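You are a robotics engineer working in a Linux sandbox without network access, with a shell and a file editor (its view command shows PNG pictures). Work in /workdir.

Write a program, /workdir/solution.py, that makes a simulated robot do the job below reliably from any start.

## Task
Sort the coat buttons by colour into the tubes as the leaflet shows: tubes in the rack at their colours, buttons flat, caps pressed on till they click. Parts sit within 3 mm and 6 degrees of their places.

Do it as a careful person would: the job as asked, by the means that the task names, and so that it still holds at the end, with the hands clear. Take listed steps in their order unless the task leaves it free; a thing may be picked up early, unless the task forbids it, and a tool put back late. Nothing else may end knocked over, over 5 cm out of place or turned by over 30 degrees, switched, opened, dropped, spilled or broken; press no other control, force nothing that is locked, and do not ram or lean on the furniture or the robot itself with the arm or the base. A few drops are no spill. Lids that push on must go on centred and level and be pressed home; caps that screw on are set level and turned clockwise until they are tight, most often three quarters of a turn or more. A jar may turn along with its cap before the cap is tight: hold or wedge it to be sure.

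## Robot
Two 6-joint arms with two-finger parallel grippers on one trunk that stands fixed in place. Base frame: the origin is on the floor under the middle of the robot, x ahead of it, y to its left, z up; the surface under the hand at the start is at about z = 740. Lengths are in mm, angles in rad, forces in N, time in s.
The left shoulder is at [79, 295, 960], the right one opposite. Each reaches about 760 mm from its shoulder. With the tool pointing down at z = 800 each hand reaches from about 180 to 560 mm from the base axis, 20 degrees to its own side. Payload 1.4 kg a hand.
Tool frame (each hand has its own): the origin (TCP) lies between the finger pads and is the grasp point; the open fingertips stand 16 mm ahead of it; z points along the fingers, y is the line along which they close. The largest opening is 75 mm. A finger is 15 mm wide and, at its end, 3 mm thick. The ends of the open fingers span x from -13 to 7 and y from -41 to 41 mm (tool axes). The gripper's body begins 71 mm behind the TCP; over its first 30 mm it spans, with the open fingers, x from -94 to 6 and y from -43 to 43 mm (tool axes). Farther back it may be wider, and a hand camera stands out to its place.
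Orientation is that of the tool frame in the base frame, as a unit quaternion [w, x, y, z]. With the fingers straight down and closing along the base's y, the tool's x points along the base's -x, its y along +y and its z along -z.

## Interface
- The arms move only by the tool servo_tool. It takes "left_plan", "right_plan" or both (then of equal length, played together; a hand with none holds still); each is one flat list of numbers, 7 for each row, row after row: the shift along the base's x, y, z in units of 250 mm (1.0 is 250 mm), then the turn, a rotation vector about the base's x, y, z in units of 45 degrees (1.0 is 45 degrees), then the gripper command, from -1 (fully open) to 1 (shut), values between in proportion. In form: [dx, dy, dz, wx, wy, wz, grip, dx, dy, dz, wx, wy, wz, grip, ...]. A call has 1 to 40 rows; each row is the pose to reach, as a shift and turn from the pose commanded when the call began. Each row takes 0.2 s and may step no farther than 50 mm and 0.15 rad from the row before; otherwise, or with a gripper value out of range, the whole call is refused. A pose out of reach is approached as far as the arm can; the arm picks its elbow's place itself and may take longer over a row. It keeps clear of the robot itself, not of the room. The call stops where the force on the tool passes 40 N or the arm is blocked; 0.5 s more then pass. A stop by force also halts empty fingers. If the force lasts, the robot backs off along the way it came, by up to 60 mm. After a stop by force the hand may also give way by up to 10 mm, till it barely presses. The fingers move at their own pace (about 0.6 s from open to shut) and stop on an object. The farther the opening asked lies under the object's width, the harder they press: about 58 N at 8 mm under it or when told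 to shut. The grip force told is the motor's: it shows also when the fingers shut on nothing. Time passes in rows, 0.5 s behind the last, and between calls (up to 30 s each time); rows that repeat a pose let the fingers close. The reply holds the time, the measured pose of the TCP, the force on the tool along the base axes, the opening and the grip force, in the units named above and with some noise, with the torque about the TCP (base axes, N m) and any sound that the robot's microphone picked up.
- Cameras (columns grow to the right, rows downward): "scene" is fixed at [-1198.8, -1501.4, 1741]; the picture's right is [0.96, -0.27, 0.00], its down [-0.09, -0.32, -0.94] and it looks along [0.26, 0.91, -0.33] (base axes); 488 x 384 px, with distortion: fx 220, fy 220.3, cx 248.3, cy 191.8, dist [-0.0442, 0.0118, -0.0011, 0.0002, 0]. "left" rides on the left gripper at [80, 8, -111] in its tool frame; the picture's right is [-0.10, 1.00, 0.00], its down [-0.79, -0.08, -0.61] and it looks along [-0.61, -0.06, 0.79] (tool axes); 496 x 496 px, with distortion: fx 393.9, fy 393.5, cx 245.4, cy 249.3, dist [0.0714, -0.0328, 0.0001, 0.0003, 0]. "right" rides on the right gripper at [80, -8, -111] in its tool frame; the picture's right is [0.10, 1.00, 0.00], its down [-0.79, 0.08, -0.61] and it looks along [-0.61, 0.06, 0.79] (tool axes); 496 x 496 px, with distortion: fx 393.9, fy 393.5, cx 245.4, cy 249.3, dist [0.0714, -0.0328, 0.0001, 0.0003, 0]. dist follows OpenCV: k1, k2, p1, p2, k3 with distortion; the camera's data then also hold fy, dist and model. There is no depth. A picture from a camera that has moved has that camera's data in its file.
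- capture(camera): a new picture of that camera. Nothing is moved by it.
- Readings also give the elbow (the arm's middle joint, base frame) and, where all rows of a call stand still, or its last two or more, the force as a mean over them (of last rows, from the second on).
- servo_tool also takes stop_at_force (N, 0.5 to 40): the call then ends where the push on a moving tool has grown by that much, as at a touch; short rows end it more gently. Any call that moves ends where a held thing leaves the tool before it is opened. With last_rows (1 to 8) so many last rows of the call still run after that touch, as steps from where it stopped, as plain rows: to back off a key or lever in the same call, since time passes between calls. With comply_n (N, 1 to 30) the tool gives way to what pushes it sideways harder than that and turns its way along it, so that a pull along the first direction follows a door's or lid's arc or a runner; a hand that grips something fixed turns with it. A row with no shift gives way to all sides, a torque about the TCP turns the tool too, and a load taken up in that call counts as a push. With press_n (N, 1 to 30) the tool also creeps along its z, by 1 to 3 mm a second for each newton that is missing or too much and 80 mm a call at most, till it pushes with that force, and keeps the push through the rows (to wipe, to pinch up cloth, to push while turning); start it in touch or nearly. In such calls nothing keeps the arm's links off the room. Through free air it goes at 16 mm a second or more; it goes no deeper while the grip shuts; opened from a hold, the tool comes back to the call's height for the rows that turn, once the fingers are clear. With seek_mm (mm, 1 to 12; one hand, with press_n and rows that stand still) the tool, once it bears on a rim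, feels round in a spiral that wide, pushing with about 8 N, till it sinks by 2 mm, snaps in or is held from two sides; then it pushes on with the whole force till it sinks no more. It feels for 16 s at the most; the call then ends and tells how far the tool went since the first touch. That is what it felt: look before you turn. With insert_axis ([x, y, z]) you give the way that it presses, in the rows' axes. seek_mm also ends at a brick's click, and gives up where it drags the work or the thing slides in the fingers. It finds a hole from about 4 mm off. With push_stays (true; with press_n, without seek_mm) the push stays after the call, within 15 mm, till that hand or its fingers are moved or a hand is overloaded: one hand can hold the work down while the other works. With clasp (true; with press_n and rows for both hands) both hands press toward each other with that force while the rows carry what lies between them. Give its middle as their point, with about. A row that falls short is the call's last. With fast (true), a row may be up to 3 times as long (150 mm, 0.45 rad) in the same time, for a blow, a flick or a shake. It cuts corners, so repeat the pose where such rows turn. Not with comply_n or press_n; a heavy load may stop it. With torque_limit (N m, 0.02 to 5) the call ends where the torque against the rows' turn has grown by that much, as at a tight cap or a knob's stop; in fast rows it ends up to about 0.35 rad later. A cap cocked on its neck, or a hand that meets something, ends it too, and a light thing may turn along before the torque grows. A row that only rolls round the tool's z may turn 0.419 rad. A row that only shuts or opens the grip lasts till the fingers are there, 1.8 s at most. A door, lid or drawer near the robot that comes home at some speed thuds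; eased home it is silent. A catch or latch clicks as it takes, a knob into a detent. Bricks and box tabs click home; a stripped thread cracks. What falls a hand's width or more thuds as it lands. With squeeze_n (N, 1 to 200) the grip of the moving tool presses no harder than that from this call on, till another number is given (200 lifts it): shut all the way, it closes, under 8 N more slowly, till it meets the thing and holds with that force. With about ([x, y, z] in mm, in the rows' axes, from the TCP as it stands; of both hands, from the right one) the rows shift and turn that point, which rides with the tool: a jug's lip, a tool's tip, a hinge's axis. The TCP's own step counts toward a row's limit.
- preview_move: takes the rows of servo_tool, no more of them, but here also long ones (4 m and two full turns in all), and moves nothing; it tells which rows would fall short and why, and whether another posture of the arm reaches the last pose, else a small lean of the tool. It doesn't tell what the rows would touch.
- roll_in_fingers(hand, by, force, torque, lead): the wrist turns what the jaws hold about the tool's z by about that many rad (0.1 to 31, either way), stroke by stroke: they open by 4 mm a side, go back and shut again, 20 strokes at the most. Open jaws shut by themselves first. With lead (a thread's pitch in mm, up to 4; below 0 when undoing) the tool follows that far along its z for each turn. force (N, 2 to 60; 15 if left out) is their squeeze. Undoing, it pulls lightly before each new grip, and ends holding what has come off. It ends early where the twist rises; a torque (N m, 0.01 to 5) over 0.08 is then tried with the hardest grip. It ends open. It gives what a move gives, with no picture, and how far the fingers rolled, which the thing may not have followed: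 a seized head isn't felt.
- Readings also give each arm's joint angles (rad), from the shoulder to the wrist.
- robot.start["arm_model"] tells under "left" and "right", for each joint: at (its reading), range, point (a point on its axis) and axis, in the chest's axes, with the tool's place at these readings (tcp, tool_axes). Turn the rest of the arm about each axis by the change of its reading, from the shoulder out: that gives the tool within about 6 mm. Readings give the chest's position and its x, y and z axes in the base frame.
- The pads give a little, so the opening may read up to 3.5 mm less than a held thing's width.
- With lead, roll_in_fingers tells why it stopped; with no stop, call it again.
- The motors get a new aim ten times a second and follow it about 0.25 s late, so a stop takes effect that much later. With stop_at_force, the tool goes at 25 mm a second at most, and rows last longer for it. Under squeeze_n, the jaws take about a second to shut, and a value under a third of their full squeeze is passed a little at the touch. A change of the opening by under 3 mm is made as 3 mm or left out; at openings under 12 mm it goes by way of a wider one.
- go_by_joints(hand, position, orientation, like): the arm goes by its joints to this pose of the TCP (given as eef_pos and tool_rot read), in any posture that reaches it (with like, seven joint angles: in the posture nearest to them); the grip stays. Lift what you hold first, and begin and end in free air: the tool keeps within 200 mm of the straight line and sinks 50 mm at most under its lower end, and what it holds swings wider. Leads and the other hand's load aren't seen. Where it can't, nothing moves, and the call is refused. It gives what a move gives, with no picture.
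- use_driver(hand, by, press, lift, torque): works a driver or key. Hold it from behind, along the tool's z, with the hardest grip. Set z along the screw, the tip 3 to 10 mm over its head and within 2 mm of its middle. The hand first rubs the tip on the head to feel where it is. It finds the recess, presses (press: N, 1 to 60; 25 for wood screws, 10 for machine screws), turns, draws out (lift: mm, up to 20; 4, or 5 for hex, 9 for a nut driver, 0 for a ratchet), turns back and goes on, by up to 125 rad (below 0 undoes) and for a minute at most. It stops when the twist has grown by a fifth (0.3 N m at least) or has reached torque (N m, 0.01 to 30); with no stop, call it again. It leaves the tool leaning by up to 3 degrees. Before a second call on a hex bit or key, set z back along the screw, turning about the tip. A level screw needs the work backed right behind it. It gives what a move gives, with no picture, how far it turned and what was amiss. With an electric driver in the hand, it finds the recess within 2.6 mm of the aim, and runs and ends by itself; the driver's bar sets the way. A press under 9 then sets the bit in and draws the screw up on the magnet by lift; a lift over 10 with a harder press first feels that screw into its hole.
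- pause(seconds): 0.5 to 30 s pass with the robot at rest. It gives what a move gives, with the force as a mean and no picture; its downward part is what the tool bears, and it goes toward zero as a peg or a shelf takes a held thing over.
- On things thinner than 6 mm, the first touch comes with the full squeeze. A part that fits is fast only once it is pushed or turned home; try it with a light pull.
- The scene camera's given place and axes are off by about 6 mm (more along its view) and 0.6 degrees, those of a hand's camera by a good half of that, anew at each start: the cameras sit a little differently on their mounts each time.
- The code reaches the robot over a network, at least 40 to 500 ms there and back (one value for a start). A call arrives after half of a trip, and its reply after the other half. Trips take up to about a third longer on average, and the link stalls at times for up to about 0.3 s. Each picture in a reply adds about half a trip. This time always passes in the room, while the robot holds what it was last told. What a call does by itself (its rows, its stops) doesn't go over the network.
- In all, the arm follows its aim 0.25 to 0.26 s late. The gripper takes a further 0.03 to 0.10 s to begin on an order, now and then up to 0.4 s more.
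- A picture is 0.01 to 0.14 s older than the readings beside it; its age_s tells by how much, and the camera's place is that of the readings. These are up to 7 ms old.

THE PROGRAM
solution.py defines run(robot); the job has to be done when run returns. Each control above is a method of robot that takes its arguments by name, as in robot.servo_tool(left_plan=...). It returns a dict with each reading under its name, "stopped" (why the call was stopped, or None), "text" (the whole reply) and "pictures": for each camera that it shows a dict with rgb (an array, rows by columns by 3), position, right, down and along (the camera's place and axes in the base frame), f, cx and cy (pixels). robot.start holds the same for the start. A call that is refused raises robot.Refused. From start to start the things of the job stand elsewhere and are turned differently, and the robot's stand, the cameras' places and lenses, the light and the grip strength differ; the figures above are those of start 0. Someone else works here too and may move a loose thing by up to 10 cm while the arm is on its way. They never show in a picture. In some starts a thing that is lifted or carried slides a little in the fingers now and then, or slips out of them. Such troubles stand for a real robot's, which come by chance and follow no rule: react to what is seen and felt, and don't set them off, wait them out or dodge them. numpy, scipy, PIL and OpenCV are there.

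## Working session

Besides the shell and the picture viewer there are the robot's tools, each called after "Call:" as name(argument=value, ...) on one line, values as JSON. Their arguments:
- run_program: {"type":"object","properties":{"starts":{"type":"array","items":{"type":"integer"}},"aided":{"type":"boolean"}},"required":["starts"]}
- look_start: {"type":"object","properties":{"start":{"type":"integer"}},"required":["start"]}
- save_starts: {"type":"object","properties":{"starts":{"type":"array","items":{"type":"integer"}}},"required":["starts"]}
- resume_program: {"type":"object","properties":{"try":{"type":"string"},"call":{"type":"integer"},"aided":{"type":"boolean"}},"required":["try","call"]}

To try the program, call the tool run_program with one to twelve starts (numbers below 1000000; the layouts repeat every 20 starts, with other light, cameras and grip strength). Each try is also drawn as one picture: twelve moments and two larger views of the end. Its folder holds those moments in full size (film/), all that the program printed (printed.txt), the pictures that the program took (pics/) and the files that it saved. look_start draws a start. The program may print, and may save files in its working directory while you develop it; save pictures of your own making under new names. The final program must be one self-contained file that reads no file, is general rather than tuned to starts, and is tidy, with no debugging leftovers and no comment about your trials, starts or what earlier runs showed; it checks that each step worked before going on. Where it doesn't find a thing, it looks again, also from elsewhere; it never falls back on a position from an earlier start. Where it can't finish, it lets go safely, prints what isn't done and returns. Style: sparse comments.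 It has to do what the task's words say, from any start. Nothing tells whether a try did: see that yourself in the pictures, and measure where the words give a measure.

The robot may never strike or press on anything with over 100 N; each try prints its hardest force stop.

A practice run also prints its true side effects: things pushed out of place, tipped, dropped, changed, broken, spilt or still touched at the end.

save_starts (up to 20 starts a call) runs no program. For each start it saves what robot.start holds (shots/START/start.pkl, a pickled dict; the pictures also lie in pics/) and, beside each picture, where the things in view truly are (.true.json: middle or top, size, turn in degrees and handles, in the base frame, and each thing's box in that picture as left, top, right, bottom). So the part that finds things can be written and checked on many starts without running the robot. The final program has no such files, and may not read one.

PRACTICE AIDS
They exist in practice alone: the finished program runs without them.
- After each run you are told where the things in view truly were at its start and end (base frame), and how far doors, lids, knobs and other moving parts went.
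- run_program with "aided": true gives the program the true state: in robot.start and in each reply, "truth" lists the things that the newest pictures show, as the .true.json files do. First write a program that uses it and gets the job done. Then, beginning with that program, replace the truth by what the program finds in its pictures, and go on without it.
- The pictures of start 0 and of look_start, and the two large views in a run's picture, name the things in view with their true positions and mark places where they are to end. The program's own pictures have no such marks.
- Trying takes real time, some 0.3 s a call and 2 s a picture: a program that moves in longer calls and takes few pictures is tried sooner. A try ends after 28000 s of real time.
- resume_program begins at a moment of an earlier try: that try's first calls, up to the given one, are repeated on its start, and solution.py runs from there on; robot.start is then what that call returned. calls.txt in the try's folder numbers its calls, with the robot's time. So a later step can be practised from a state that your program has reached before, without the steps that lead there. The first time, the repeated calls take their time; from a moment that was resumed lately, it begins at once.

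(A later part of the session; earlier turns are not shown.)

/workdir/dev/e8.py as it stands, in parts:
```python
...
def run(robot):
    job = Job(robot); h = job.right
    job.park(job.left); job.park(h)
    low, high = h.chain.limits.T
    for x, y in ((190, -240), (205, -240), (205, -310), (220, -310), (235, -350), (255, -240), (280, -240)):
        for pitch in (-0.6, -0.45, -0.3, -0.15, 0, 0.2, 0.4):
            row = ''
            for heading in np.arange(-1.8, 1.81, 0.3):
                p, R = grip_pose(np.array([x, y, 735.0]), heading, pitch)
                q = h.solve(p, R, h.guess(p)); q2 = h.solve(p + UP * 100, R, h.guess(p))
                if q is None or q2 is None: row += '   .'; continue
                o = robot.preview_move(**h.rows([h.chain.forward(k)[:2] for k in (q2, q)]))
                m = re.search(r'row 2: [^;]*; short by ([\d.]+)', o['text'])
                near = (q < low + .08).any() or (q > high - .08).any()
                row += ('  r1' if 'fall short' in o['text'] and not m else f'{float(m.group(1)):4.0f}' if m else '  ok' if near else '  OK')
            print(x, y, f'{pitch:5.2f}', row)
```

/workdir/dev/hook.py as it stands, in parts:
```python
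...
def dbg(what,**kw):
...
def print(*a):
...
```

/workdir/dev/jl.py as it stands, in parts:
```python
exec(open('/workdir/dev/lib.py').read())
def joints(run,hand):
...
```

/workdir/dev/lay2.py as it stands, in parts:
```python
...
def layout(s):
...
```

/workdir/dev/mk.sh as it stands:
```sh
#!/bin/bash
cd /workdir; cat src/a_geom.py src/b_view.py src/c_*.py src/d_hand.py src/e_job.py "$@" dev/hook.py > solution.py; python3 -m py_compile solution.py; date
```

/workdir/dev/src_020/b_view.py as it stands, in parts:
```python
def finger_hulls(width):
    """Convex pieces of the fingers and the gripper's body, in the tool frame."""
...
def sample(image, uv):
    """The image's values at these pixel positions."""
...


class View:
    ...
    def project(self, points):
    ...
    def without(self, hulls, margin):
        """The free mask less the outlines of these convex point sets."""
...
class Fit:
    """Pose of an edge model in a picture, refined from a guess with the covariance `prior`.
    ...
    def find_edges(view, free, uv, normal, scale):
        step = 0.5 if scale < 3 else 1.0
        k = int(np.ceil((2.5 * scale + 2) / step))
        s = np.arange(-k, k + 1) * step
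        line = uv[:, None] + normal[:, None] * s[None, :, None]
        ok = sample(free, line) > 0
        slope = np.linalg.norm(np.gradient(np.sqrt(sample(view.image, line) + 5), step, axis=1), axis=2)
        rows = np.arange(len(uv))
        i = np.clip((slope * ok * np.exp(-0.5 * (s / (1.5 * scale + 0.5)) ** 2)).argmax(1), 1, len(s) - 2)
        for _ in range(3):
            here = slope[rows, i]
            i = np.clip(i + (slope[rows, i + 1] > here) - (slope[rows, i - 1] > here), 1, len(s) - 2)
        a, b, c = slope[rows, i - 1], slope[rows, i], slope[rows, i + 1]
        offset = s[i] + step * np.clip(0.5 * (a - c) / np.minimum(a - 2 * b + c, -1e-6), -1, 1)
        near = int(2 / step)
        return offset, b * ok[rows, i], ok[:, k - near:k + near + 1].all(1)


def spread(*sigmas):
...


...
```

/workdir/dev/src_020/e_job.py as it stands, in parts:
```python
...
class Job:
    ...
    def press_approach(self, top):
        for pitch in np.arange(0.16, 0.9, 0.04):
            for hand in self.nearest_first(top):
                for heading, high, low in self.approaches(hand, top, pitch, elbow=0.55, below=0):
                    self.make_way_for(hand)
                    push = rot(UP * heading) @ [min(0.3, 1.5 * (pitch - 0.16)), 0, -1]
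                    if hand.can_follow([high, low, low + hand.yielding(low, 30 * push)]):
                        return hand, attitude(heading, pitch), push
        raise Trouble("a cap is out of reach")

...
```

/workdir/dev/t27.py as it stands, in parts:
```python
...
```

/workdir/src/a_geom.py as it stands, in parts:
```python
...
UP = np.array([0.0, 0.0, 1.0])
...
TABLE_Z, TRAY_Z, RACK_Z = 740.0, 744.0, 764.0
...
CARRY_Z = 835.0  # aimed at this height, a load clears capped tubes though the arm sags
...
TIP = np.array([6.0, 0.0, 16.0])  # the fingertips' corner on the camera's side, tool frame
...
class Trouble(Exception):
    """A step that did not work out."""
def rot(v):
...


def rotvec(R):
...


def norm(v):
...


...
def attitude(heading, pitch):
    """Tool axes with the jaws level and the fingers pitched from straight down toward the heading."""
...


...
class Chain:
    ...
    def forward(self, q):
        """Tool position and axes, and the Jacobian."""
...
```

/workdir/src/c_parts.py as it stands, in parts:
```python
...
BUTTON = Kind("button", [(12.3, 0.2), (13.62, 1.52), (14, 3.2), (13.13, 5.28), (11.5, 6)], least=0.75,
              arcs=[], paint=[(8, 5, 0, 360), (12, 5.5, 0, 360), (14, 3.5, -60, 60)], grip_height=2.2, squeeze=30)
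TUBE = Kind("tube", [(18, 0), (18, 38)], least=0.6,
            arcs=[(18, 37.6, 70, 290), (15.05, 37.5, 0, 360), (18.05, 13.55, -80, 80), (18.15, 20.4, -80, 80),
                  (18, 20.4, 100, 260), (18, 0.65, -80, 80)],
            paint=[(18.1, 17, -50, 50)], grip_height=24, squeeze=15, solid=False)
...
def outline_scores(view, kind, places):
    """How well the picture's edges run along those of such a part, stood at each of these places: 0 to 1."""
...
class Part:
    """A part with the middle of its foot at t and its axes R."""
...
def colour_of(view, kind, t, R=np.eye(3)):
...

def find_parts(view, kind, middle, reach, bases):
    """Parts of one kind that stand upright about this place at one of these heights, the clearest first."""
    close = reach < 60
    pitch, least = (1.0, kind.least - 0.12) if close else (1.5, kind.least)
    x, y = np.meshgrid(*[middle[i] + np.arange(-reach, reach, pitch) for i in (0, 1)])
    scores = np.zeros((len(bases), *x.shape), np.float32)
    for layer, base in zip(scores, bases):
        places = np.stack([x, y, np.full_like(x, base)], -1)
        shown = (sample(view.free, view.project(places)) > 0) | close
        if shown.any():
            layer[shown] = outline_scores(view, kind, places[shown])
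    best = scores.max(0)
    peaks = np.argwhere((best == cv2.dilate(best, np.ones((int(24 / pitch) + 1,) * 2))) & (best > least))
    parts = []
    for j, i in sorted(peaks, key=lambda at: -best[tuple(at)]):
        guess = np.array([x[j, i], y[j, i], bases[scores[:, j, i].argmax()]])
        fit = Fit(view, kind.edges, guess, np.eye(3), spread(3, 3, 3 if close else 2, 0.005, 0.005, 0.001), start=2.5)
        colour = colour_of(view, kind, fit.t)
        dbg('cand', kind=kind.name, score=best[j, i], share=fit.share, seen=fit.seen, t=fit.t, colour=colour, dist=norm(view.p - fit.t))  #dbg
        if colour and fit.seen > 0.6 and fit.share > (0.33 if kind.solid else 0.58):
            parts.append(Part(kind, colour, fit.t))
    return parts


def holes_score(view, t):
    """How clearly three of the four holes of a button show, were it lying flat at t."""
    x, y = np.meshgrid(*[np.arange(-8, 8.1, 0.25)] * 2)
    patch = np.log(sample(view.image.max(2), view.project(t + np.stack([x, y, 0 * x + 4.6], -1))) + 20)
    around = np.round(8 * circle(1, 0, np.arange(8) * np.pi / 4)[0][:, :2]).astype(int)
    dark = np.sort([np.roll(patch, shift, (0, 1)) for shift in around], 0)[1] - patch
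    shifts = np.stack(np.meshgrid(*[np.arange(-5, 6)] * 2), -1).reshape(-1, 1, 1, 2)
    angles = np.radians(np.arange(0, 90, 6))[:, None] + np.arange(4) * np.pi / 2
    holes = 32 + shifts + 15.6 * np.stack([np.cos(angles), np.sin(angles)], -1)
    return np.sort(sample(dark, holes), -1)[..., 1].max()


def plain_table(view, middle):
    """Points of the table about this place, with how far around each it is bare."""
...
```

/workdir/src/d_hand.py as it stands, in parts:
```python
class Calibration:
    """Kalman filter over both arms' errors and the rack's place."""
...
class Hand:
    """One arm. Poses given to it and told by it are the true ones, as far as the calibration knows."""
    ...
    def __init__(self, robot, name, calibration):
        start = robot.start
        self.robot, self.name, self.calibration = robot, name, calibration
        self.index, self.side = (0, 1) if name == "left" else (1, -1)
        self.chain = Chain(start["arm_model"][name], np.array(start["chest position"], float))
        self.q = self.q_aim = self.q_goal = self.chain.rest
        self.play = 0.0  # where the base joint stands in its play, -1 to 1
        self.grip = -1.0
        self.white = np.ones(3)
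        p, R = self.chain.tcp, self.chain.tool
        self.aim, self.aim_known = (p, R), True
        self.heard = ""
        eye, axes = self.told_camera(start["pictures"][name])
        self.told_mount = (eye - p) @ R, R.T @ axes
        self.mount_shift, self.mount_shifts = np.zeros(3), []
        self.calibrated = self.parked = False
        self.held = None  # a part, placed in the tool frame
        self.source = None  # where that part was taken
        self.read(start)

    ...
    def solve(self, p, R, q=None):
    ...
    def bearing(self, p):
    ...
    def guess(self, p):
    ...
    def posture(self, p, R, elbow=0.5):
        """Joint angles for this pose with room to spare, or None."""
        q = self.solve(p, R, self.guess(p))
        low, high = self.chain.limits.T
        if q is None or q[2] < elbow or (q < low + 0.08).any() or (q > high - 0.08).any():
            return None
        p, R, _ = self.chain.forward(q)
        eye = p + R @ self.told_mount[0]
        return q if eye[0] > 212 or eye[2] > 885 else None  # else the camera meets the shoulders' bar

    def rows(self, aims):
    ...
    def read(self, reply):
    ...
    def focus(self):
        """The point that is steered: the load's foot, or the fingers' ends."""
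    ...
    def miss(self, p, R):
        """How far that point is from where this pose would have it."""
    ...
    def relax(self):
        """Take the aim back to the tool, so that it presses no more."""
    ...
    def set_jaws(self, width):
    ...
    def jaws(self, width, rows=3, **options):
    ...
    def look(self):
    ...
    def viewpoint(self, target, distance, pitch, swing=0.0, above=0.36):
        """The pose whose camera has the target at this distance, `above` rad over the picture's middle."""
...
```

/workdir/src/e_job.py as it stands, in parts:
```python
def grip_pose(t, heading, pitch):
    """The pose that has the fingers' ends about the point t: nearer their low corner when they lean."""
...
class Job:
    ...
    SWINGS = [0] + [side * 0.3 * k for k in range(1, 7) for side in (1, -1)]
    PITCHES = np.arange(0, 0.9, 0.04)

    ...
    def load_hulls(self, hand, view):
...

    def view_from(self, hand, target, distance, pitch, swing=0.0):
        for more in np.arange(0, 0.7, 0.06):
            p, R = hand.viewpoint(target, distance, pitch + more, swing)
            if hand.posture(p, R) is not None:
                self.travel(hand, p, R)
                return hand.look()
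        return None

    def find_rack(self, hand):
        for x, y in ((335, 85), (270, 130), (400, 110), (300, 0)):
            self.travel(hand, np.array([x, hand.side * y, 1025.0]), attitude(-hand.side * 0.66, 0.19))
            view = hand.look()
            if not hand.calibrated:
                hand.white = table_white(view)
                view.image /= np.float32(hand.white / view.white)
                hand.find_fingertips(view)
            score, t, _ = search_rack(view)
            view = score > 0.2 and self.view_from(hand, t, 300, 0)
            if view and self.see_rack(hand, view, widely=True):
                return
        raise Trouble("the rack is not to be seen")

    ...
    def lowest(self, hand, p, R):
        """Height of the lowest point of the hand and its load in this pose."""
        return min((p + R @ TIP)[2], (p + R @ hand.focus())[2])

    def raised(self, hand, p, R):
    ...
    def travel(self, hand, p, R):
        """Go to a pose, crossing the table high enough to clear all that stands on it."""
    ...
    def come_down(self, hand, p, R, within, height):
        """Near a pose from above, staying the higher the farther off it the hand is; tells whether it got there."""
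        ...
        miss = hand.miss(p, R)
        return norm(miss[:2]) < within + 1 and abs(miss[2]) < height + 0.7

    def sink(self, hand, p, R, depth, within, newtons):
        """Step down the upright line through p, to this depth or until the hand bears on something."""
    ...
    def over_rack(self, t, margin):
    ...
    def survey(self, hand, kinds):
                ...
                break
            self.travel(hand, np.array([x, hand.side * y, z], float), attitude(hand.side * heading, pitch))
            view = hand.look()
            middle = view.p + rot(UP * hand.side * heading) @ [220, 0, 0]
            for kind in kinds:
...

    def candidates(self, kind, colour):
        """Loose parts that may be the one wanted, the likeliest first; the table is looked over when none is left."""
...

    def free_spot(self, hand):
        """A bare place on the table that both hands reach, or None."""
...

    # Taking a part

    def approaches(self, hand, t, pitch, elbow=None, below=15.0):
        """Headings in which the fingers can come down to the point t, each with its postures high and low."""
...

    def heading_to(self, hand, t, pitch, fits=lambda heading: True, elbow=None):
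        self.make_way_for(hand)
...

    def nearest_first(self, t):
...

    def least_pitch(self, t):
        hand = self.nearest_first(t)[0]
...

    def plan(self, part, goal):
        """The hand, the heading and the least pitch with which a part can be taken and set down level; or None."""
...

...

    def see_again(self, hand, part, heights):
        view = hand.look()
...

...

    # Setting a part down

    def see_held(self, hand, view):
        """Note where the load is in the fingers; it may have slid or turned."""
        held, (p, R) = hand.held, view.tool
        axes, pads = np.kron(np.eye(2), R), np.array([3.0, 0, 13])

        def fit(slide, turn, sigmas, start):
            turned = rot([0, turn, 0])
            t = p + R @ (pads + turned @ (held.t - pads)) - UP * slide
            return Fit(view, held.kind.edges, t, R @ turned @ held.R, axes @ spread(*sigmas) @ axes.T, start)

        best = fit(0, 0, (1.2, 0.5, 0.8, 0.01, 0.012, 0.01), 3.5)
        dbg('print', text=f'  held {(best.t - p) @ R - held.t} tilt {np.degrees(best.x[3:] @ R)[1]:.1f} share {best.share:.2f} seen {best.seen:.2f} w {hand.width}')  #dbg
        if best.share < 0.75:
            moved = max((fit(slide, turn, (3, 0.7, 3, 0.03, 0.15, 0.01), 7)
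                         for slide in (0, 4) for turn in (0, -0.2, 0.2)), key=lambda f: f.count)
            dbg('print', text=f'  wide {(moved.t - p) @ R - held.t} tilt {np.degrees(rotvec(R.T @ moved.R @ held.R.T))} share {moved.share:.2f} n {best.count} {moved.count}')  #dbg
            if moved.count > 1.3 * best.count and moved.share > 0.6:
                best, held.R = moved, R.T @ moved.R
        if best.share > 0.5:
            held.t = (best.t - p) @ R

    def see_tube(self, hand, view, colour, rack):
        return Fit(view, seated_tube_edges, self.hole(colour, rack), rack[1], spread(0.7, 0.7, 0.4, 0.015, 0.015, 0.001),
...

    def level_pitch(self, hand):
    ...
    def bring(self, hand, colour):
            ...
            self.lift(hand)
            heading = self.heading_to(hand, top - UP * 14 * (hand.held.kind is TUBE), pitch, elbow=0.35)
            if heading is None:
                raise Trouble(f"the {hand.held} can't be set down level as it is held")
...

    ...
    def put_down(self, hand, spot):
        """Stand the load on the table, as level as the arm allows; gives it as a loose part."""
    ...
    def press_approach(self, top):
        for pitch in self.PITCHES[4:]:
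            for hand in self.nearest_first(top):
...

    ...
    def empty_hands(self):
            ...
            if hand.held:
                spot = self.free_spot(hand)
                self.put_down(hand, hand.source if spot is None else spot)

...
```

```bash
cd /workdir && python3 dev/lay2.py; python3 - <<'E'
exec(open('/workdir/dev/lay2.py').read().split("if __name__")[0])
for s in range(20):
    L=layout(s); B=np.array(L['buttons']); T=np.array(list(L['tubes'].values())); C=np.array(list(L['caps'].values()))
    print(s,'rack',L['rack'][0][:2].round(),'tube x',T[:,0].min().round(),T[:,0].max().round(),'cap x',C[:,0].min().round(),C[:,0].max().round(),'y',C[:,1].min().round(),'but x',B[:,0].min(),B[:,0].max(),'y',B[:,1].min(),B[:,1].max())
E
```

```text
0 tray [ 481. -286.] ang -2 rack [ 30. 310.] 6 buttons 10 [-137.  527.] [ 34. 643.]
1 tray [ 416. -195.] ang -18 rack [-126.  275.] -5 buttons 10 [-303.  473.] [-106.  619.]
2 tray [ 533. -172.] ang 17 rack [ 56. 273.] 49 buttons 8 [ 16. 456.] [206. 607.]
3 tray [ 424. -395.] ang -10 rack [-151.  283.] 81 buttons 11 [-225.  453.] [-42. 592.]
4 tray [ 515. -331.] ang -6 rack [-113.  287.] -24 buttons 11 [-303.  495.] [-114.  643.]
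5 tray [ 348. -286.] ang -17 rack [ -1. 303.] 26 buttons 9 [-196.  482.] [-43. 636.]
6 tray [ 519. -392.] ang -16 rack [-212.  243.] 79 buttons 11 [-352.  454.] [-169.  576.]
7 tray [ 359. -200.] ang -1 rack [ -5. 263.] -40 buttons 11 [-85. 476.] [ 97. 596.]
8 tray [ 436. -214.] ang 8 rack [-58. 233.] 72 buttons 9 [-68. 434.] [ 88. 561.]
9 tray [ 398. -291.] ang 15 rack [ 76. 237.] 63 buttons 11 [ 48. 388.] [248. 539.]
10 tray [ 556. -223.] ang 9 rack [ 26. 269.] 8 buttons 9 [-73. 482.] [ 99. 609.]
11 tray [ 401. -317.] ang -10 rack [-22. 223.] -59 buttons 5 [-86. 385.] [ 48. 497.]
12 tray [ 422. -302.] ang 2 rack [ 56. 294.] 75 buttons 7 [-52. 446.] [103. 575.]
13 tray [ 402. -345.] ang -25 rack [-93. 302.] 74 buttons 11 [-350.  451.] [-163.  598.]
14 tray [ 327. -260.] ang 6 rack [102. 276.] 6 buttons 9 [ -7. 498.] [149. 625.]
15 tray [ 408. -157.] ang 6 rack [ 20. 211.] -89 buttons 10 [-16. 457.] [155. 579.]
16 tray [ 384. -174.] ang 4 rack [ 41. 265.] -3 buttons 11 [-72. 495.] [114. 621.]
17 tray [ 535. -214.] ang -3 rack [-41. 271.] 20 buttons 10 [-216.  477.] [-35. 602.]
18 tray [ 451. -377.] ang -22 rack [-78. 283.] -27 buttons 8 [-298.  458.] [-102.  566.]
19 tray [ 402. -367.] ang -16 rack [-27. 296.] 11 buttons 11 [-270.  458.] [-77. 616.]
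0 rack [520.  23.] tube x 374.0 590.0 cap x 372.0 588.0 y -324.0 but x 359.0 530.0 y 243.0 359.0
1 rack [380. 105.] tube x 324.0 530.0 cap x 303.0 509.0 y -261.0 but x 303.0 477.0 y 336.0 454.0
2 rack [507. 105.] tube x 419.0 626.0 cap x 440.0 646.0 y -237.0 but x 384.0 586.0 y 276.0 463.0
3 rack [326. -89.] tube x 324.0 536.0 cap x 311.0 524.0 y -449.0 but x 298.0 478.0 y 83.0 200.0
4 rack [430. -35.] tube x 411.0 626.0 cap x 404.0 619.0 y -377.0 but x 272.0 453.0 y 189.0 322.0
5 rack [437.   3.] tube x 255.0 461.0 cap x 234.0 440.0 y -352.0 but x 317.0 465.0 y 217.0 346.0
6 rack [ 380. -101.] tube x 425.0 633.0 cap x 406.0 614.0 y -454.0 but x 305.0 509.0 y 94.0 255.0
7 rack [359.  63.] tube x 252.0 468.0 cap x 251.0 467.0 y -237.0 but x 283.0 467.0 y 274.0 397.0
8 rack [345.   8.] tube x 324.0 538.0 cap x 334.0 548.0 y -264.0 but x 294.0 443.0 y 224.0 338.0
9 rack [411. -43.] tube x 284.0 493.0 cap x 302.0 511.0 y -353.0 but x 334.0 510.0 y 135.0 252.0
10 rack [539.  46.] tube x 444.0 657.0 cap x 455.0 669.0 y -275.0 but x 401.0 577.0 y 257.0 370.0
11 rack [418. -94.] tube x 301.0 514.0 cap x 289.0 502.0 y -370.0 but x 399.0 517.0 y 63.0 177.0
12 rack [469.  -7.] tube x 313.0 529.0 cap x 315.0 531.0 y -341.0 but x 351.0 511.0 y 147.0 271.0
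13 rack [445. -32.] tube x 319.0 515.0 cap x 289.0 485.0 y -422.0 but x 292.0 490.0 y 164.0 311.0
14 rack [402.  24.] tube x 216.0 431.0 cap x 223.0 438.0 y -306.0 but x 265.0 417.0 y 247.0 365.0
15 rack [406.  55.] tube x 297.0 512.0 cap x 305.0 519.0 y -204.0 but x 340.0 513.0 y 306.0 424.0
16 rack [408.  93.] tube x 274.0 490.0 cap x 278.0 494.0 y -216.0 but x 280.0 460.0 y 325.0 442.0
17 rack [509.  59.] tube x 429.0 645.0 cap x 425.0 641.0 y -255.0 but x 352.0 528.0 y 274.0 393.0
18 rack [485. -85.] tube x 364.0 564.0 cap x 337.0 538.0 y -450.0 but x 372.0 535.0 y 104.0 224.0
19 rack [459. -75.] tube x 308.0 515.0 cap x 288.0 495.0 y -431.0 but x 298.0 476.0 y 137.0 253.0
```

View /workdir/start0/pics/000_scene.png

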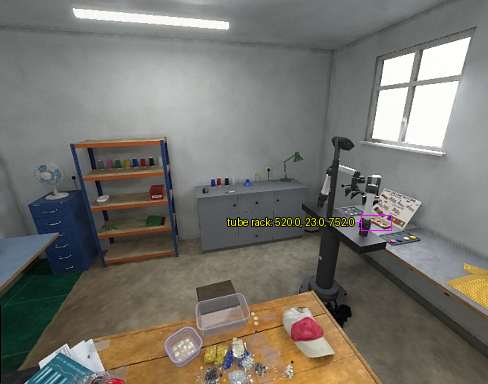

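```bash
cd /workdir && cat dev/e8.py; python3 - <<'E'
exec(open('/workdir/dev/lib.py').read())
log,notes=pickle.load(open('runs/022_start14/log.pkl','rb'))
P=[(kw,o) for n,kw,o in log if n=='preview_move']
print(len(P)); import collections
print(collections.Counter(__import__('re').sub(r'[-\d.]+','N',o['text'])[:260] for kw,o in P).most_common(6))
E
```

```text
import re
def run(robot):
    job = Job(robot); h = job.right
    job.park(job.left); job.park(h)
    low, high = h.chain.limits.T
    for x, y in ((190, -240), (205, -240), (205, -310), (220, -310), (235, -350), (255, -240), (280, -240)):
        for pitch in (-0.6, -0.45, -0.3, -0.15, 0, 0.2, 0.4):
            row = ''
            for heading in np.arange(-1.8, 1.81, 0.3):
                p, R = grip_pose(np.array([x, y, 735.0]), heading, pitch)
                q = h.solve(p, R, h.guess(p)); q2 = h.solve(p + UP * 100, R, h.guess(p))
                if q is None or q2 is None: row += '   .'; continue
                o = robot.preview_move(**h.rows([h.chain.forward(k)[:2] for k in (q2, q)]))
                m = re.search(r'row 2: [^;]*; short by ([\d.]+)', o['text'])
                near = (q < low + .08).any() or (q > high - .08).any()
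                row += ('  r1' if 'fall short' in o['text'] and not m else f'{float(m.group(1)):4.0f}' if m else '  ok' if near else '  OK')
            print(x, y, f'{pitch:5.2f}', row)
619
[('every row is in reach', 313), ("right hand would fall short: row N (row N: the arm would meet the robot's body; short by N mm and N rad; no clear posture reaches the last pose from here; it does with the tool turned by [N, N, N] rad about the base axes)", 119), ("right hand would fall short: row N, N (row N: the arm would meet the robot's body; short by N mm and N rad; no clear posture reaches the last pose from here; it does with the tool turned by [N, N, N] rad about the base axes)", 117), ("right hand would fall short: row N, N (row N: the arm would meet the robot's body; short by N mm and N rad; no clear posture reaches the last pose from here)", 56), ("right hand would fall short: row N (row N: the arm would meet the robot's body; short by N mm and N rad; another posture of the arm reaches the last pose)", 11), ("right hand would fall short: row N, N (row N: the arm would meet the robot's body; short by N mm and N rad; another posture of the arm reaches the last pose)", 3)]
```

```bash
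cd /workdir && cat > dev/t38.py <<'E'
exec(open('/workdir/dev/lib.py').read())
import re
log,notes=pickle.load(open('runs/022_start14/log.pkl','rb'))
class Rb: start=log[0][2]
h=Hand(Rb,'right',Calibration())
P=[o for n,kw,o in log if n=='preview_move']; k=0; D=[]
for x, y in ((190, -240), (205, -240), (205, -310), (220, -310), (235, -350), (255, -240), (280, -240)):
    for pitch in (-0.6, -0.45, -0.3, -0.15, 0, 0.2, 0.4):
        for heading in np.arange(-1.8, 1.81, 0.3):
            p, R = grip_pose(np.array([x, y, 735.0]), heading, pitch)
            q = h.solve(p, R, h.guess(p)); q2 = h.solve(p + UP * 100, R, h.guess(p))
            if q is None or q2 is None: continue
            t=P[k]['text']; k+=1
            rows=re.search(r'fall short: row ([\d, ]+)',t); rows=rows.group(1) if rows else ''
            for qq,r in ((q2,'1'),(q,'2')):
                pp,RR,_=h.chain.forward(qq); D.append((pp,RR,r in rows,pitch,heading,x,r))
print(k,len(P))
# best single probe point on the tool against a box edge (x<X and z<Z)
best=[]
Pp=np.array([d[0] for d in D]); Rr=np.array([d[1] for d in D]); bad=np.array([d[2] for d in D])
for tx in (40,60,80,100):
  for tz in (-90,-111,-130,-150):
    for w in (0,15,30):
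      E=np.stack([Pp+Rr@np.array([tx,-8+s*w,tz]) for s in (1,-1)])
      for X in range(170,240,5):
        for Z in range(850,930,5):
            pred=((E[...,0]<X)&(E[...,2]<Z)).any(0); best.append(((pred!=bad).sum(),tx,tz,w,X,Z,(pred&~bad).sum(),(~pred&bad).sum()))
best.sort(); print(len(bad),bad.sum()); [print(b) for b in best[:6]]
E=Pp+Rr@h.told_mount[0]
for zlo in range(810,1000,15):
    m=(E[:,2]>=zlo)&(E[:,2]<zlo+15)
    if m.any(): print(zlo,m.sum(),'bad x',np.sort(E[m&bad,0]).round()[-4:],'ok x',np.sort(E[m&~bad,0]).round()[:4])
E
python3 dev/t38.py
```

```text
619 619
1238 482
(np.int64(253), 40, -150, 30, 200, 910, np.int64(51), np.int64(202))
(np.int64(253), 40, -150, 30, 200, 915, np.int64(51), np.int64(202))
(np.int64(253), 40, -150, 30, 200, 920, np.int64(51), np.int64(202))
(np.int64(253), 40, -150, 30, 200, 925, np.int64(51), np.int64(202))
(np.int64(254), 40, -150, 30, 195, 910, np.int64(39), np.int64(215))
(np.int64(254), 40, -150, 30, 195, 915, np.int64(39), np.int64(215))
810 76 bad x [239. 240. 254. 255.] ok x [167. 184. 200. 200.]
840 88 bad x [236. 250. 251. 266.] ok x [179. 186. 191. 192.]
855 91 bad x [231. 245. 246. 261.] ok x [175. 177. 178. 178.]
870 273 bad x [242. 247. 252. 257.] ok x [130. 130. 145. 145.]
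885 91 bad x [226. 227. 229. 242.] ok x [192. 195. 197. 201.]
915 76 bad x [205. 224. 225. 240.] ok x [102. 111. 124. 125.]
930 88 bad x [220. 221. 236. 236.] ok x [107. 117. 126. 127.]
960 182 bad x [227. 227. 231. 231.] ok x [113. 128. 130. 130.]
975 273 bad x [227. 232. 242. 247.] ok x [150. 150. 152. 154.]
```

```bash
cd /workdir && cut -d' ' -f3- runs/022_start14/dbg.txt | sed -n '15,49p' | sed 's/   */ /g' | grep -v ' -0.60 '
```

```text
205 -310 -0.45 r1 r1 94 OK OK OK OK OK OK OK 94 r1 r1
205 -310 -0.30 r1 r1 101 45 OK OK OK OK OK 56 101 r1 r1
205 -310 -0.15 r1 r1 r1 75 OK r1 r1 OK OK 75 r1 r1 r1
205 -310 0.00 r1 r1 r1 82 97 r1 r1 5 6 82 r1 r1 r1
205 -310 0.20 r1 r1 r1 93 r1 r1 r1 r1 70 93 r1 r1 r1
205 -310 0.40 r1 r1 r1 99 r1 . . . 86 99 r1 r1 .
220 -310 -0.45 r1 84 OK OK OK OK OK OK OK OK OK 89 r1
220 -310 -0.30 98 75 OK OK OK OK OK OK OK OK OK 77 98
220 -310 -0.15 92 69 OK OK OK OK OK OK OK OK 54 69 92
220 -310 0.00 85 68 67 3 6 r1 r1 5 6 OK 68 68 85
220 -310 0.20 77 72 73 64 r1 r1 r1 25 24 64 73 72 77
220 -310 0.40 67 76 83 78 r1 r1 r1 r1 61 78 81 76 67
235 -350 -0.45 98 OK OK OK OK OK OK OK OK OK OK OK r1
235 -350 -0.30 86 OK OK OK OK OK OK OK OK OK OK OK 86
235 -350 -0.15 75 OK OK OK OK OK OK OK OK OK OK OK 75
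235 -350 0.00 63 OK OK OK 5 5 5 5 OK OK OK OK 63
235 -350 0.20 49 OK OK 23 r1 r1 25 25 24 OK OK OK 49
235 -350 0.40 34 OK OK 47 r1 r1 r1 47 47 OK OK OK .
255 -240 -0.45 OK OK OK OK OK OK OK OK OK OK OK OK OK
255 -240 -0.30 OK OK OK OK OK OK OK OK OK OK OK OK OK
255 -240 -0.15 OK OK OK OK OK OK OK OK OK OK OK OK OK
255 -240 0.00 OK OK OK OK OK OK OK OK OK OK OK OK OK
255 -240 0.20 . OK OK 10 22 25 25 25 19 OK OK OK OK
255 -240 0.40 . OK OK 45 47 49 r1 r1 47 23 OK OK OK
280 -240 -0.45 OK OK OK OK OK OK OK OK OK OK OK OK OK
280 -240 -0.30 OK OK OK OK OK OK OK OK OK OK OK OK OK
280 -240 -0.15 OK OK OK OK OK OK OK OK OK OK OK OK OK
280 -240 0.00 OK OK OK OK OK OK OK OK OK OK OK OK OK
280 -240 0.20 ok OK OK OK OK 9 14 OK OK OK OK OK OK
280 -240 0.40 . OK OK OK 39 46 47 46 35 OK OK OK OK
```

```bash
cd /workdir && cp -r src dev/src_022 && python3 dev/t27.py > /tmp/before.txt; python3 - <<'E'
s=open('/workdir/src/b_view.py').read()
a="""        slope = np.linalg.norm(np.gradient(np.sqrt(sample(view.image, line) + 5), step, axis=1), axis=2)
"""
b="""        values = sample(view.image, line)
        level = cv2.blur(values, (int(8 / step) + 1, 1))
        slope = np.linalg.norm(np.gradient(values, step, axis=1) / np.sqrt(4 * level + 20), axis=2)
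"""
assert a in s
open('/workdir/src/b_view.py','w').write(s.replace(a,b))
E
python3 dev/t27.py > /tmp/after.txt; paste -d'\n' /tmp/before.txt /tmp/after.txt | cut -c1-110 | head -70
```

```text
tube los side perp | fwd up | share | tool dx dy dz
tube los side perp | fwd up | share | tool dx dy dz
   014_start0 yellow 2 pitch 27 [-0.9 -0.1  0.5] [-1.   0.2] 0.85 [-0.8  0.1  1.2] sd 0.3
   014_start0 yellow 2 pitch 27 [-1.  -0.1  0.5] [-1.1  0.3] 0.86 [-0.7  0.1  1.1] sd 0.3
   014_start0 pink 2 pitch 20 [-0.7 -0.1  0.2] [-0.6  0.3] 0.87 [-1.2  0.   0.7] sd 0.7
   014_start0 pink 2 pitch 20 [-0.7 -0.2  0.2] [-0.6  0.4] 0.86 [-1.2  0.   0.6] sd 0.7
   014_start0 cream 2 pitch 13 [ 1.  -0.5 -0.3] [ 0.9 -0.6] 0.54 [-1.1  0.1  2.1] sd 0.1
   014_start0 cream 2 pitch 13 [ 0.9 -0.6 -0.3] [ 0.8 -0.5] 0.55 [-1.  0.  2.] sd 0.0
   014_start7 blue 2 pitch 0 [-0.5 -1.2 -0.1] [-0.1  0.5] 0.94 [0.1 1.  0.8] sd 0.4
   014_start7 blue 2 pitch 0 [-0.6 -1.2 -0.1] [-0.2  0.5] 0.93 [0.1 1.  0.8] sd 0.4
   014_start7 yellow 2 pitch -0 [-0.  -0.5  0.3] [-0.3 -0.1] 0.93 [-1.1  0.7  1.1] sd 0.2
   014_start7 yellow 2 pitch -0 [-0.1 -0.5  0.3] [-0.3 -0.1] 0.92 [-1.1  0.7  1.1] sd 0.2
   014_start8 blue 2 pitch 9 [ 0.5 -0.1 -0.4] [ 0.6 -0.1] 0.91 [-1.5  0.1  1.8] sd 0.1
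   014_start8 blue 2 pitch 9 [ 0.4 -0.2 -0.5] [ 0.6 -0. ] 0.91 [-1.5  0.1  1.7] sd 0.1
   014_start8 pink 2 pitch 14 [ 0.5  0.1 -0.2] [ 0.5 -0.3] 0.90 [-1.2  0.   2. ] sd 0.7
   014_start8 pink 2 pitch 14 [ 0.4  0.1 -0.2] [ 0.4 -0.2] 0.90 [-1.1  0.   1.9] sd 0.7
   014_start8 cream 2 pitch 3 [ 1.1 -0.3  0.4] [ 0.2 -1.2] 0.61 [-1.6 -0.7  2.8] sd 0.3
   014_start8 cream 2 pitch 3 [ 1.  -0.3  0.4] [ 0.2 -1.1] 0.59 [-1.5 -0.8  2.6] sd 0.2
   018_start0 blue 7 pitch 35 [-0.5 -0.4 -0.3] [-0.2  0.5] 0.93 [-1.1 -0.1  1.4] sd 0.6
   018_start0 blue 7 pitch 35 [-0.5 -0.4 -0.3] [-0.2  0.5] 0.93 [-1.1 -0.1  1.4] sd 0.6
   018_start10 blue 20 pitch 37 [-0.7 -0.  -0.1] [-0.6  0.4] 0.87 [-0.8  0.1  0.8] sd 0.6
   018_start10 blue 20 pitch 37 [-0.9 -0.  -0. ] [-0.8  0.5] 0.87 [-0.7  0.1  0.7] sd 0.6
   018_start10 yellow 6 pitch 34 [-0.6  0.   0.1] [-0.6  0.3] 0.86 [-0.9  0.   1.2] sd 0.7
   018_start10 yellow 6 pitch 34 [-0.7  0.   0.1] [-0.7  0.3] 0.86 [-0.9  0.   1.1] sd 0.7
   018_start10 pink 15 pitch 32 [0.1 0.  0.1] [ 0.1 -0.1] 0.87 [-1.8  0.1  1.7] sd 0.6
   018_start10 pink 15 pitch 32 [0.2 0.  0.1] [ 0.1 -0.1] 0.86 [-1.9  0.1  1.7] sd 0.6
   018_start10 cream 4 pitch 35 [-0.8 -0.5 -0.3] [-0.5  0.6] 0.61 [-1.2  0.1  0.2] sd 0.5
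   018_start10 cream 4 pitch 35 [-0.7 -0.5 -0.3] [-0.4  0.6] 0.62 [-1.3  0.1  0.3] sd 0.4
   018_start14 blue 2 pitch 16 [-0.4 -0.2 -0. ] [-0.2  0.3] 0.97 [-1.4  0.2  1.5] sd 0.1
   018_start14 blue 2 pitch 16 [-0.5 -0.2 -0. ] [-0.3  0.4] 0.96 [-1.4  0.1  1.4] sd 0.1
   018_start2 blue 7 pitch 26 [0.2 0.3 0.1] [ 0.1 -0.2] 0.91 [0.1 0.1 1.2] sd 0.6
   018_start2 blue 7 pitch 26 [0.3 0.3 0.1] [ 0.1 -0.2] 0.91 [0.1 0.  1.2] sd 0.6
   018_start2 yellow 4 pitch 30 [1.2 0.2 0.2] [ 0.9 -0.9] 0.82 [-0.1  0.   2.5] sd 0.5
   018_start2 yellow 4 pitch 30 [1.  0.2 0.2] [ 0.6 -0.8] 0.86 [0.  0.  2.3] sd 0.5
button los side perp | fwd up | share | tool dx dy dz
button los side perp | fwd up | share | tool dx dy dz
   014_start0 blue 9 pitch 9 [ 0.4 -0.7  0.1] [ 0.1 -0.4] 0.92 [ 0.1 -0.3 -0.3] sd 1.6
   014_start0 blue 9 pitch 9 [-0.3 -0.6  0.1] [-0.3  0.1] 0.90 [ 0.4 -0.3 -0.9] sd 1.6
   014_start0 yellow 9 pitch 14 [ 0.5 -0.3  0. ] [ 0.3 -0.4] 0.92 [ 0.   0.  -0.7] sd 0.6
   014_start0 yellow 9 pitch 14 [-0.  -0.3  0. ] [-0. -0.] 0.94 [ 0.3  0.1 -1.1] sd 0.5
   014_start0 pink 2 pitch 22 [ 0.6 -0.  -0.4] [ 0.7 -0. ] 0.96 [-0.9 -0.1 -0.5] sd 0.1
   014_start0 pink 2 pitch 22 [ 0.2  0.  -0.4] [0.4 0.3] 0.96 [-0.7 -0.1 -0.8] sd 0.1
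   014_start7 blue 2 pitch 0 [ 2.4  0.4 -1.4] [ 2.5 -1.3] 0.89 [ 0.5 -0.2 -0.3] sd 1.4
   014_start7 blue 2 pitch 0 [ 2.8  0.3 -1.6] [ 2.9 -1.5] 0.77 [ 0.1 -0.4 -0.1] sd 0.2
   014_start7 yellow 8 pitch -0 [ 1.6  0.3 -1. ] [ 1.8 -0.8] 0.91 [ 0.1 -0.1 -0.9] sd 1.3
   014_start7 yellow 8 pitch -0 [ 1.4  0.3 -1.1] [ 1.7 -0.6] 0.91 [ 0.2 -0.  -1.1] sd 1.1
   014_start7 pink 9 pitch 0 [ 0.6 -0.2 -0.9] [ 1.1 -0. ] 0.93 [ 0.3 -0.  -1.2] sd 1.4
   014_start7 pink 9 pitch 0 [ 0.2 -0.2 -0.9] [0.9 0.4] 0.93 [ 0.5  0.  -1.5] sd 1.3
   014_start7 cream 6 pitch 0 [ 0.2 -0.2 -0.6] [0.6 0.2] 0.83 [ 0.4 -0.1 -1.4] sd 2.3
   014_start7 cream 6 pitch 0 [ 0.5 -0.2 -0.7] [ 0.9 -0. ] 0.81 [ 0.2 -0.1 -1.2] sd 2.5
   014_start8 blue 9 pitch 12 [ 0.8  0.3 -0. ] [ 0.6 -0.6] 0.94 [-0.4 -0.1  0.8] sd 0.4
   014_start8 blue 9 pitch 12 [ 0.1  0.3 -0. ] [ 0.1 -0.1] 0.95 [-0.1 -0.1  0.2] sd 0.4
   014_start8 pink 9 pitch 0 [-0.1 -0.   0.3] [-0.3 -0. ] 0.92 [ 0.2 -0.  -0.7] sd 1.5
   014_start8 pink 9 pitch 0 [-0.6  0.   0.2] [-0.5  0.4] 0.93 [ 0.4  0.  -1.1] sd 1.4
   014_start8 cream 6 pitch 0 [ 3.7 -0.  -0.5] [ 2.4 -2.9] 0.75 [-1.4 -0.1  1.9] sd 0.3
   014_start8 cream 6 pitch 0 [ 3.6 -0.  -0.5] [ 2.3 -2.8] 0.74 [-1.4 -0.1  1.8] sd 0.3
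   018_start10 blue 9 pitch 9 [ 1.1 -0.3  0.3] [ 0.5 -1. ] 0.90 [-0.7 -0.1  0.2] sd 0.5
   018_start10 blue 9 pitch 9 [ 0.3 -0.2  0.3] [-0.  -0.4] 0.89 [-0.3 -0.1 -0.4] sd 0.5
   018_start10 yellow 8 pitch 18 [-0.  -0.3  0.5] [-0.4 -0.4] 0.93 [-0.7  0.  -0.2] sd 0.5
   018_start10 yellow 8 pitch 18 [-0.4 -0.3  0.5] [-0.7 -0.1] 0.92 [-0.5  0.1 -0.6] sd 0.3
cap los side perp | fwd up | share | tool dx dy dz
cap los side perp | fwd up | share | tool dx dy dz
   014_start0 yellow 2 pitch 28 [ 0.7  0.2 -0.1] [ 0.6 -0.3] 0.91 [-0.3  0.2  1. ] sd 0.1
   014_start0 yellow 2 pitch 28 [ 0.5  0.2 -0.1] [ 0.5 -0.2] 0.91 [-0.2  0.2  0.9] sd 0.2
   014_start8 blue 2 pitch 9 [ 1.   0.4 -0.3] [ 0.9 -0.6] 0.86 [0.2 0.1 0.1] sd 0.5
   014_start8 blue 2 pitch 9 [ 0.7  0.4 -0.3] [ 0.7 -0.3] 0.87 [ 0.3  0.1 -0.3] sd 0.5
   018_start10 blue 2 pitch 43 [-0.7  0.   0.1] [-0.7  0.1] 0.99 [ 2.7  0.1 -2.6] sd 0.3
   018_start10 blue 2 pitch 43 [-0.9  0.   0.1] [-0.9  0.2] 0.99 [ 2.8  0.1 -2.8] sd 0.2
   018_start10 cream 2 pitch 34 [-1.  -1.1  1.1] [-1.3 -0.6] 0.32 [-0.5 -0.4 -0.3] sd 0.3
   018_start10 cream 2 pitch 34 [-0.7 -0.9  1.3] [-1.1 -0.9] 0.35 [-0.5 -0.2 -0. ] sd 0.3
```

```bash
cd /workdir && python3 - <<'E'
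def sub(f,a,b):
    s=open(f).read(); assert s.count(a)==1,(f,a,s.count(a)); open(f,'w').write(s.replace(a,b))
def between(f,a,b,new):
    s=open(f).read(); i=s.index(a); j=s.index(b,i); open(f,'w').write(s[:i]+new+s[j:])
c,d,e='src/c_parts.py','src/d_hand.py','src/e_job.py'
between(c,'def find_parts(','def holes_score','''def find_parts(view, kind, middle, reach, bases, play=2.0):
    """Parts of one kind that stand upright about this place at about one of these heights, the clearest first."""
    close = reach < 60
    pitch, least = (1.0, kind.least - 0.12) if close else (1.5, kind.least)
    x, y = np.meshgrid(*[middle[i] + np.arange(-reach, reach, pitch) for i in (0, 1)])
    fits = []
    for base in bases:
        places, scores = np.stack([x, y, np.full_like(x, base)], -1), np.zeros(x.shape, np.float32)
        shown = (sample(view.free, view.project(places)) > 0) | close
        if shown.any():
            scores[shown] = outline_scores(view, kind, places[shown])
        peaks = (scores == cv2.dilate(scores, np.ones((int(24 / pitch) + 1,) * 2))) & (scores > least)
        fits += [Fit(view, kind.edges, guess, np.eye(3), spread(3, 3, play, 0.005, 0.005, 0.001), start=2.5)
                 for guess in places[peaks]]
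    parts = []
    for fit in sorted(fits, key=lambda fit: -fit.share):
        colour = colour_of(view, kind, fit.t)
        dbg('cand', kind=kind.name, share=fit.share, seen=fit.seen, t=fit.t, colour=colour, dist=norm(view.p - fit.t))  #dbg
        if (colour and fit.seen > 0.6 and fit.share > (0.33 if kind.solid else 0.58)
                and all(norm((fit.t - part.t)[:2]) > kind.radius for part in parts)):
            parts.append(Part(kind, colour, fit.t))
    return parts


''')
sub(c,'grip_height=2.2','grip_height=2.0')
sub(d,'''        eye = p + R @ self.told_mount[0]
        return q if eye[0] > 212 or eye[2] > 885 else None  # else the camera meets the shoulders' bar
''','''        eye, body = p + R @ self.told_mount[0], finger_hulls(0)[-1] @ R.T + p
        over_stand = (eye[0] > 203 or eye[2] > 876) and ((body[:, 0] > 186) | (body[:, 2] > 862)).all()
        return q if over_stand else None
''')
sub(d,'''        self.source = None  # where that part was taken
''','''        self.gripped = None  # where in the tool frame that part is expected
        self.source = None  # where it was taken
''')
sub(e,'PITCHES = np.arange(0, 0.9, 0.04)','PITCHES = sorted(np.arange(-8, 23) * 0.04, key=lambda pitch: max(pitch, -2.5 * pitch))')
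sub(e,'''        return min((p + R @ TIP)[2], (p + R @ hand.focus())[2])
''','''        return p[2] + min(R[2] @ point for point in (TIP, TIP - [9, 0, 0], hand.focus()))
''')
between(e,'    def view_from(','    def find_rack','''    def view_from(self, hand, target, distance, pitch, swing=0.0):
        for more in np.arange(0, 0.7, 0.06):
            p, R = hand.viewpoint(target, distance, pitch + more, swing)
            if hand.posture(p, R) is not None:
                self.travel(hand, p, R)
                return hand.look()
        return None

    def look_over(self, hand, x, y, z, heading, pitch):
        """A view from high up; y and the heading count toward the hand's own side."""
        p, R = np.array([x, hand.side * y, z], float), attitude(hand.side * heading, pitch)
        for _ in range(12):
            if hand.posture(p, R, elbow=0.3) is not None:
                break
            p = p - rot(UP * hand.bearing(p)) @ [6, 0, 6]
        self.travel(hand, p, R)
        view = hand.look()
        view.free = view.without(self.load_hulls(hand, view), 5)
        return view

''')
sub(e,'''            self.travel(hand, np.array([x, hand.side * y, 1025.0]), attitude(-hand.side * 0.66, 0.19))
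            view = hand.look()
''','''            view = self.look_over(hand, x, y, 1025, -0.66, 0.19)
''')
sub(e,'''            self.travel(hand, np.array([x, hand.side * y, z], float), attitude(hand.side * heading, pitch))
            view = hand.look()
''','''            view = self.look_over(hand, x, y, z, heading, pitch)
''')
between(e,'    def free_spot(','    # Taking a part','''    def free_spot(self, legs):
        """A bare place on the table that these hands reach with these pitches, or None."""
        hand = legs[0][0]
        for x, y, heading in ((290, 60, -0.5), (350, 120, -0.5), (270, 160, -0.6), (380, 20, -0.5)):
            view = self.look_over(hand, x, y, 1010, heading, 0.1)
            spots = [t for t, room in plain_table(view, np.array([400.0, 0]))
                     if room > 38 and t[0] > 255 and not self.over_rack(t, 45)]
            dbg('spots', spots=spots)  #dbg
            spots.sort(key=lambda t: max(norm(t - h.chain.shoulder) for h, _ in legs))
            for t in spots[::len(spots) // 25 + 1]:
                if all(any(self.approaches(h, t, pitch)) for h, pitch in legs):
                    return t
        return None

''')
between(e,'    def approaches(','    def heading_to','''    def camera_clears(self, hand, p, R):
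        """Whether the camera, which hangs low when the fingers lean, stays above the rack and the loose parts."""
        eye = p + R @ hand.told_mount[0]
        tops = [part.t[2] + part.kind.height for part in self.loose if norm((part.t - eye)[:2]) < 55]
        return eye[2] - 35 > max(tops + [RACK_Z + 33 if self.over_rack(eye, 30) else TRAY_Z + 8])

    def approaches(self, hand, t, pitch, elbow=None, below=8.0):
        """Headings in which the fingers can come down to the point t, each with its postures high and low."""
        elbow = elbow or 1.05 - 0.7 * max(pitch, 0)
        for swing in self.SWINGS:
            heading = hand.bearing(t) + swing
            p, R = grip_pose(t, heading, pitch)
            low = hand.posture(p - UP * below, R, elbow + 0.3 * min(1.5, abs(swing)))
            high = None if low is None else hand.posture(p + UP * (CARRY_Z + 10 - t[2]), R, elbow - 0.25)
            if high is not None and self.camera_clears(hand, p, R):
                yield heading, high, low

''')
between(e,'    def least_pitch(','    def plan(','''    def easiest(self, t):
        """The hand that reaches the point t with the least lean of the fingers, and that pitch."""
        hands = self.nearest_first(t)
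        return next(((hand, pitch) for pitch in self.PITCHES for hand in hands if any(self.approaches(hand, t, pitch))),
                    (hands[0], self.PITCHES[-1]))

''')
between(e,'    def see_again(','    # Setting a part down','''    def see_again(self, hand, part, heights, play=3.0):
        view = hand.look()
        found = find_parts(view, part.kind, part.t, 22, part.t[2] + np.array(heights), play)
        dbg('print', text=f'  see {part} ' + (f'{found[0].t - part.t} z {found[0].t[2]:.1f}' if found else 'GONE'))  #dbg
        if not found:
            self.loose.remove(part)
            return None
        part.t = found[0].t
        return found[0].colour

    def feel_floor(self, hand, part, p, R):
        """Touch down beside a button, as pictures don't tell its height finely enough; tells whether that worked."""
        self.come_down(hand, p + UP * 6, R, within=1.8, height=2.0)
        self.sink(hand, p, R, depth=9, within=2.0, newtons=3.5)
        floor = self.lowest(hand, *hand.pose())
        dbg('print', text=f'  floor {floor - part.t[2]:.1f}')  #dbg
        if not -8 < floor - part.t[2] < 4:
            return False
        part.t[2] = floor
        seen = self.see_again(hand, part, [0], play=0.1)
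        hand.relax()
        return bool(seen)

    def take(self, part, colour, hand, heading, pitch):
        """Grip a part, if a close look shows it there and of this colour; tells whether it did."""
        def pose(height):
            return grip_pose(part.t + UP * height, heading, pitch)

        kind = part.kind
        dbg('print', text=f'pick {part} {hand.name} pitch {np.degrees(pitch):.0f} swing {heading - hand.bearing(part.t):.1f}')  #dbg
        hand.set_jaws(2 * kind.radius + 12)
        self.travel(hand, *pose(max(50, kind.height + 30)))
        part.colour, part.sure = self.see_again(hand, part, (-8, -4, 0, 4, 8)), True
        if part.colour != colour:
            return False
        self.come_down(hand, *pose(kind.height + 7), within=2.5, height=3.5)
        if not self.see_again(hand, part, (-3, 0, 3)):
            return False
        if not ((kind is not BUTTON or self.feel_floor(hand, part, *pose(0)))
                and self.come_down(hand, *pose(kind.grip_height), within=1.8, height=0.6 if kind is BUTTON else 1.5)):
            hand.relax()
            part.blocked = part.blocked[-1:] + [heading]
            raise Trouble(f"the fingers did not get down to the {part}")
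        hand.jaws(0, rows=6, squeeze_n=kind.squeeze)
        dbg('print', text=f'  grip miss {hand.miss(*pose(kind.grip_height)) @ rot(UP * heading)} width {hand.width}')  #dbg
        self.loose.remove(part)
        if not -4.5 < hand.width - 2 * kind.radius < 1.5:
            hand.jaws(2 * kind.radius + 12)
            raise Trouble(f"the {part} was missed")
        p, R = hand.pose()
        hand.gripped, hand.source = (part.t - p) @ R * [1, 0, 1], part.t
        hand.held = Part(kind, colour, hand.gripped, R.T @ rot(UP * heading))
        return True

    def pick(self, kind, colour, goal):
        """Take a part. One that would need the fingers to lean far is handed on by way of the table."""
        for part in self.candidates(kind, colour):
            plan = self.plan(part, goal)
            pitch = plan[2] if plan else np.inf
            legs = pitch > 0.5 and [self.easiest(t + UP * kind.grip_height) for t in (part.t, goal)]
            if legs and pitch > 0.1 + max(least for _, least in legs):
                spot = self.free_spot(legs)
                relay = spot is not None and self.plan(part, spot)
                dbg('print', text=f'relay {np.degrees(pitch):.0f} {spot}')  #dbg
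                if relay and relay[2] < pitch - 0.1:
                    if not self.take(part, colour, *relay):
                        continue
                    part = self.put_down(relay[0], spot)
                    plan = self.plan(part, goal)
            if plan is None:
                dbg('print', text=f'no plan {part} {part.t}')  #dbg
                self.loose.remove(part)
            elif self.take(part, colour, *plan):
                return plan[0]
        raise Trouble(f"no loose {colour} {kind.name} is to be seen within reach")

''')
between(e,'    def see_held(','    def see_tube','''    def see_held(self, hand, view):
        """Note where the load is in the fingers; it may have slid or turned."""
        held, (p, R) = hand.held, view.tool
        axes, pads = np.kron(np.eye(2), R @ held.R), np.array([3.0, 0, 13])

        def fit(slide, turn, sigmas, start):
            turned = rot([0, turn, 0])
            t = p + R @ (pads + turned @ (hand.gripped - pads)) - UP * slide
            return Fit(view, held.kind.edges, t, R @ turned @ held.R, axes @ spread(*sigmas) @ axes.T, start)

        best = fit(0, 0, (1.2, 0.5, 0.3 if held.kind is BUTTON else 1.2, 0.01, 0.012, 0.01), 3.5)
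        dbg('print', text=f'  held {((best.t - p) @ R - hand.gripped) @ held.R} tilt {np.degrees(best.x[3:] @ R)[1]:.1f} share {best.share:.2f} seen {best.seen:.2f} w {hand.width}')  #dbg
        if best.share < 0.75:
            moved = max((fit(slide, turn, (3, 0.7, 3, 0.03, 0.15, 0.01), 7)
                         for slide in (0, 4) for turn in (0, -0.2, 0.2)), key=lambda f: f.count)
            dbg('print', text=f'  wide {((moved.t - p) @ R - hand.gripped) @ held.R} tilt {np.degrees(rotvec(R.T @ moved.R @ held.R.T))} share {moved.share:.2f} n {best.count} {moved.count}')  #dbg
            if moved.count > 1.3 * best.count and moved.share > 0.6:
                best, hand.gripped, held.R = moved, (moved.t - p) @ R, R.T @ moved.R
        if best.share > 0.5:
            held.t = (best.t - p) @ R

''')
sub(e,'''            heading = self.heading_to(hand, top - UP * 14 * (hand.held.kind is TUBE), pitch, elbow=0.35)
''','''            heading = self.heading_to(hand, top - UP * 14 * (hand.held.kind is TUBE), pitch, elbow=0.4)
''')
sub(e,'for pitch in self.PITCHES[4:]:','for pitch in np.arange(0.16, 0.9, 0.04):')
sub(e,'''                spot = self.free_spot(hand)
''','''                spot = self.free_spot([(hand, max(0, self.level_pitch(hand)))])
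''')
sub(e,'''        return norm(miss[:2]) < within + 1 and abs(miss[2]) < height + 0.7
''','''        return norm(miss[:2]) < 1.5 * within and abs(miss[2]) < 1.6 * height
''')
E
dev/mk.sh; sed -n 1,40p dev/plan.py
```

```text
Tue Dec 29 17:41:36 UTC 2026
exec(open('dev/lay2.py').read().split("if __name__")[0])
class Rb: pass
rb=Rb(); rb.start=pickle.load(open('shots/0/start.pkl','rb')); job=Job(rb)
Job.SWINGS=(0,.3,-.3,.6,-.6,.9,-.9,1.2,-1.2,1.5,-1.5,1.8,-1.8)
def least(h,t):
    for p in np.arange(0,.9,.04):
        a=next(job.approaches(h,t,p),None)
        if a: return round(np.degrees(p)),round(a[0]-h.bearing(t),1)
    return 99,0
for s in range(20):
    L=layout(s); t,Y=L['rack']; H={c:t+Y@HOLES[c] for c in COLOURS}
    pl={c:[least(h,H[c]+UP*20)[0] for h in job.hands] for c in COLOURS}
    f=lambda a:f'{a[0]}'+(f'/{a[1]}' if a[1] else '')
    print(s,'place L',[pl[c][0] for c in COLOURS],'R',[pl[c][1] for c in COLOURS],'tubes',' '.join(f(least(job.right,L['tubes'][c]+UP*24)) for c in COLOURS),'caps',' '.join(f(least(job.right,L['caps'][c]+UP*5)) for c in COLOURS),'buttons',' '.join(f(a) for a in sorted(least(job.left,b+UP*3) for b in L['buttons'])[-3:]))
```

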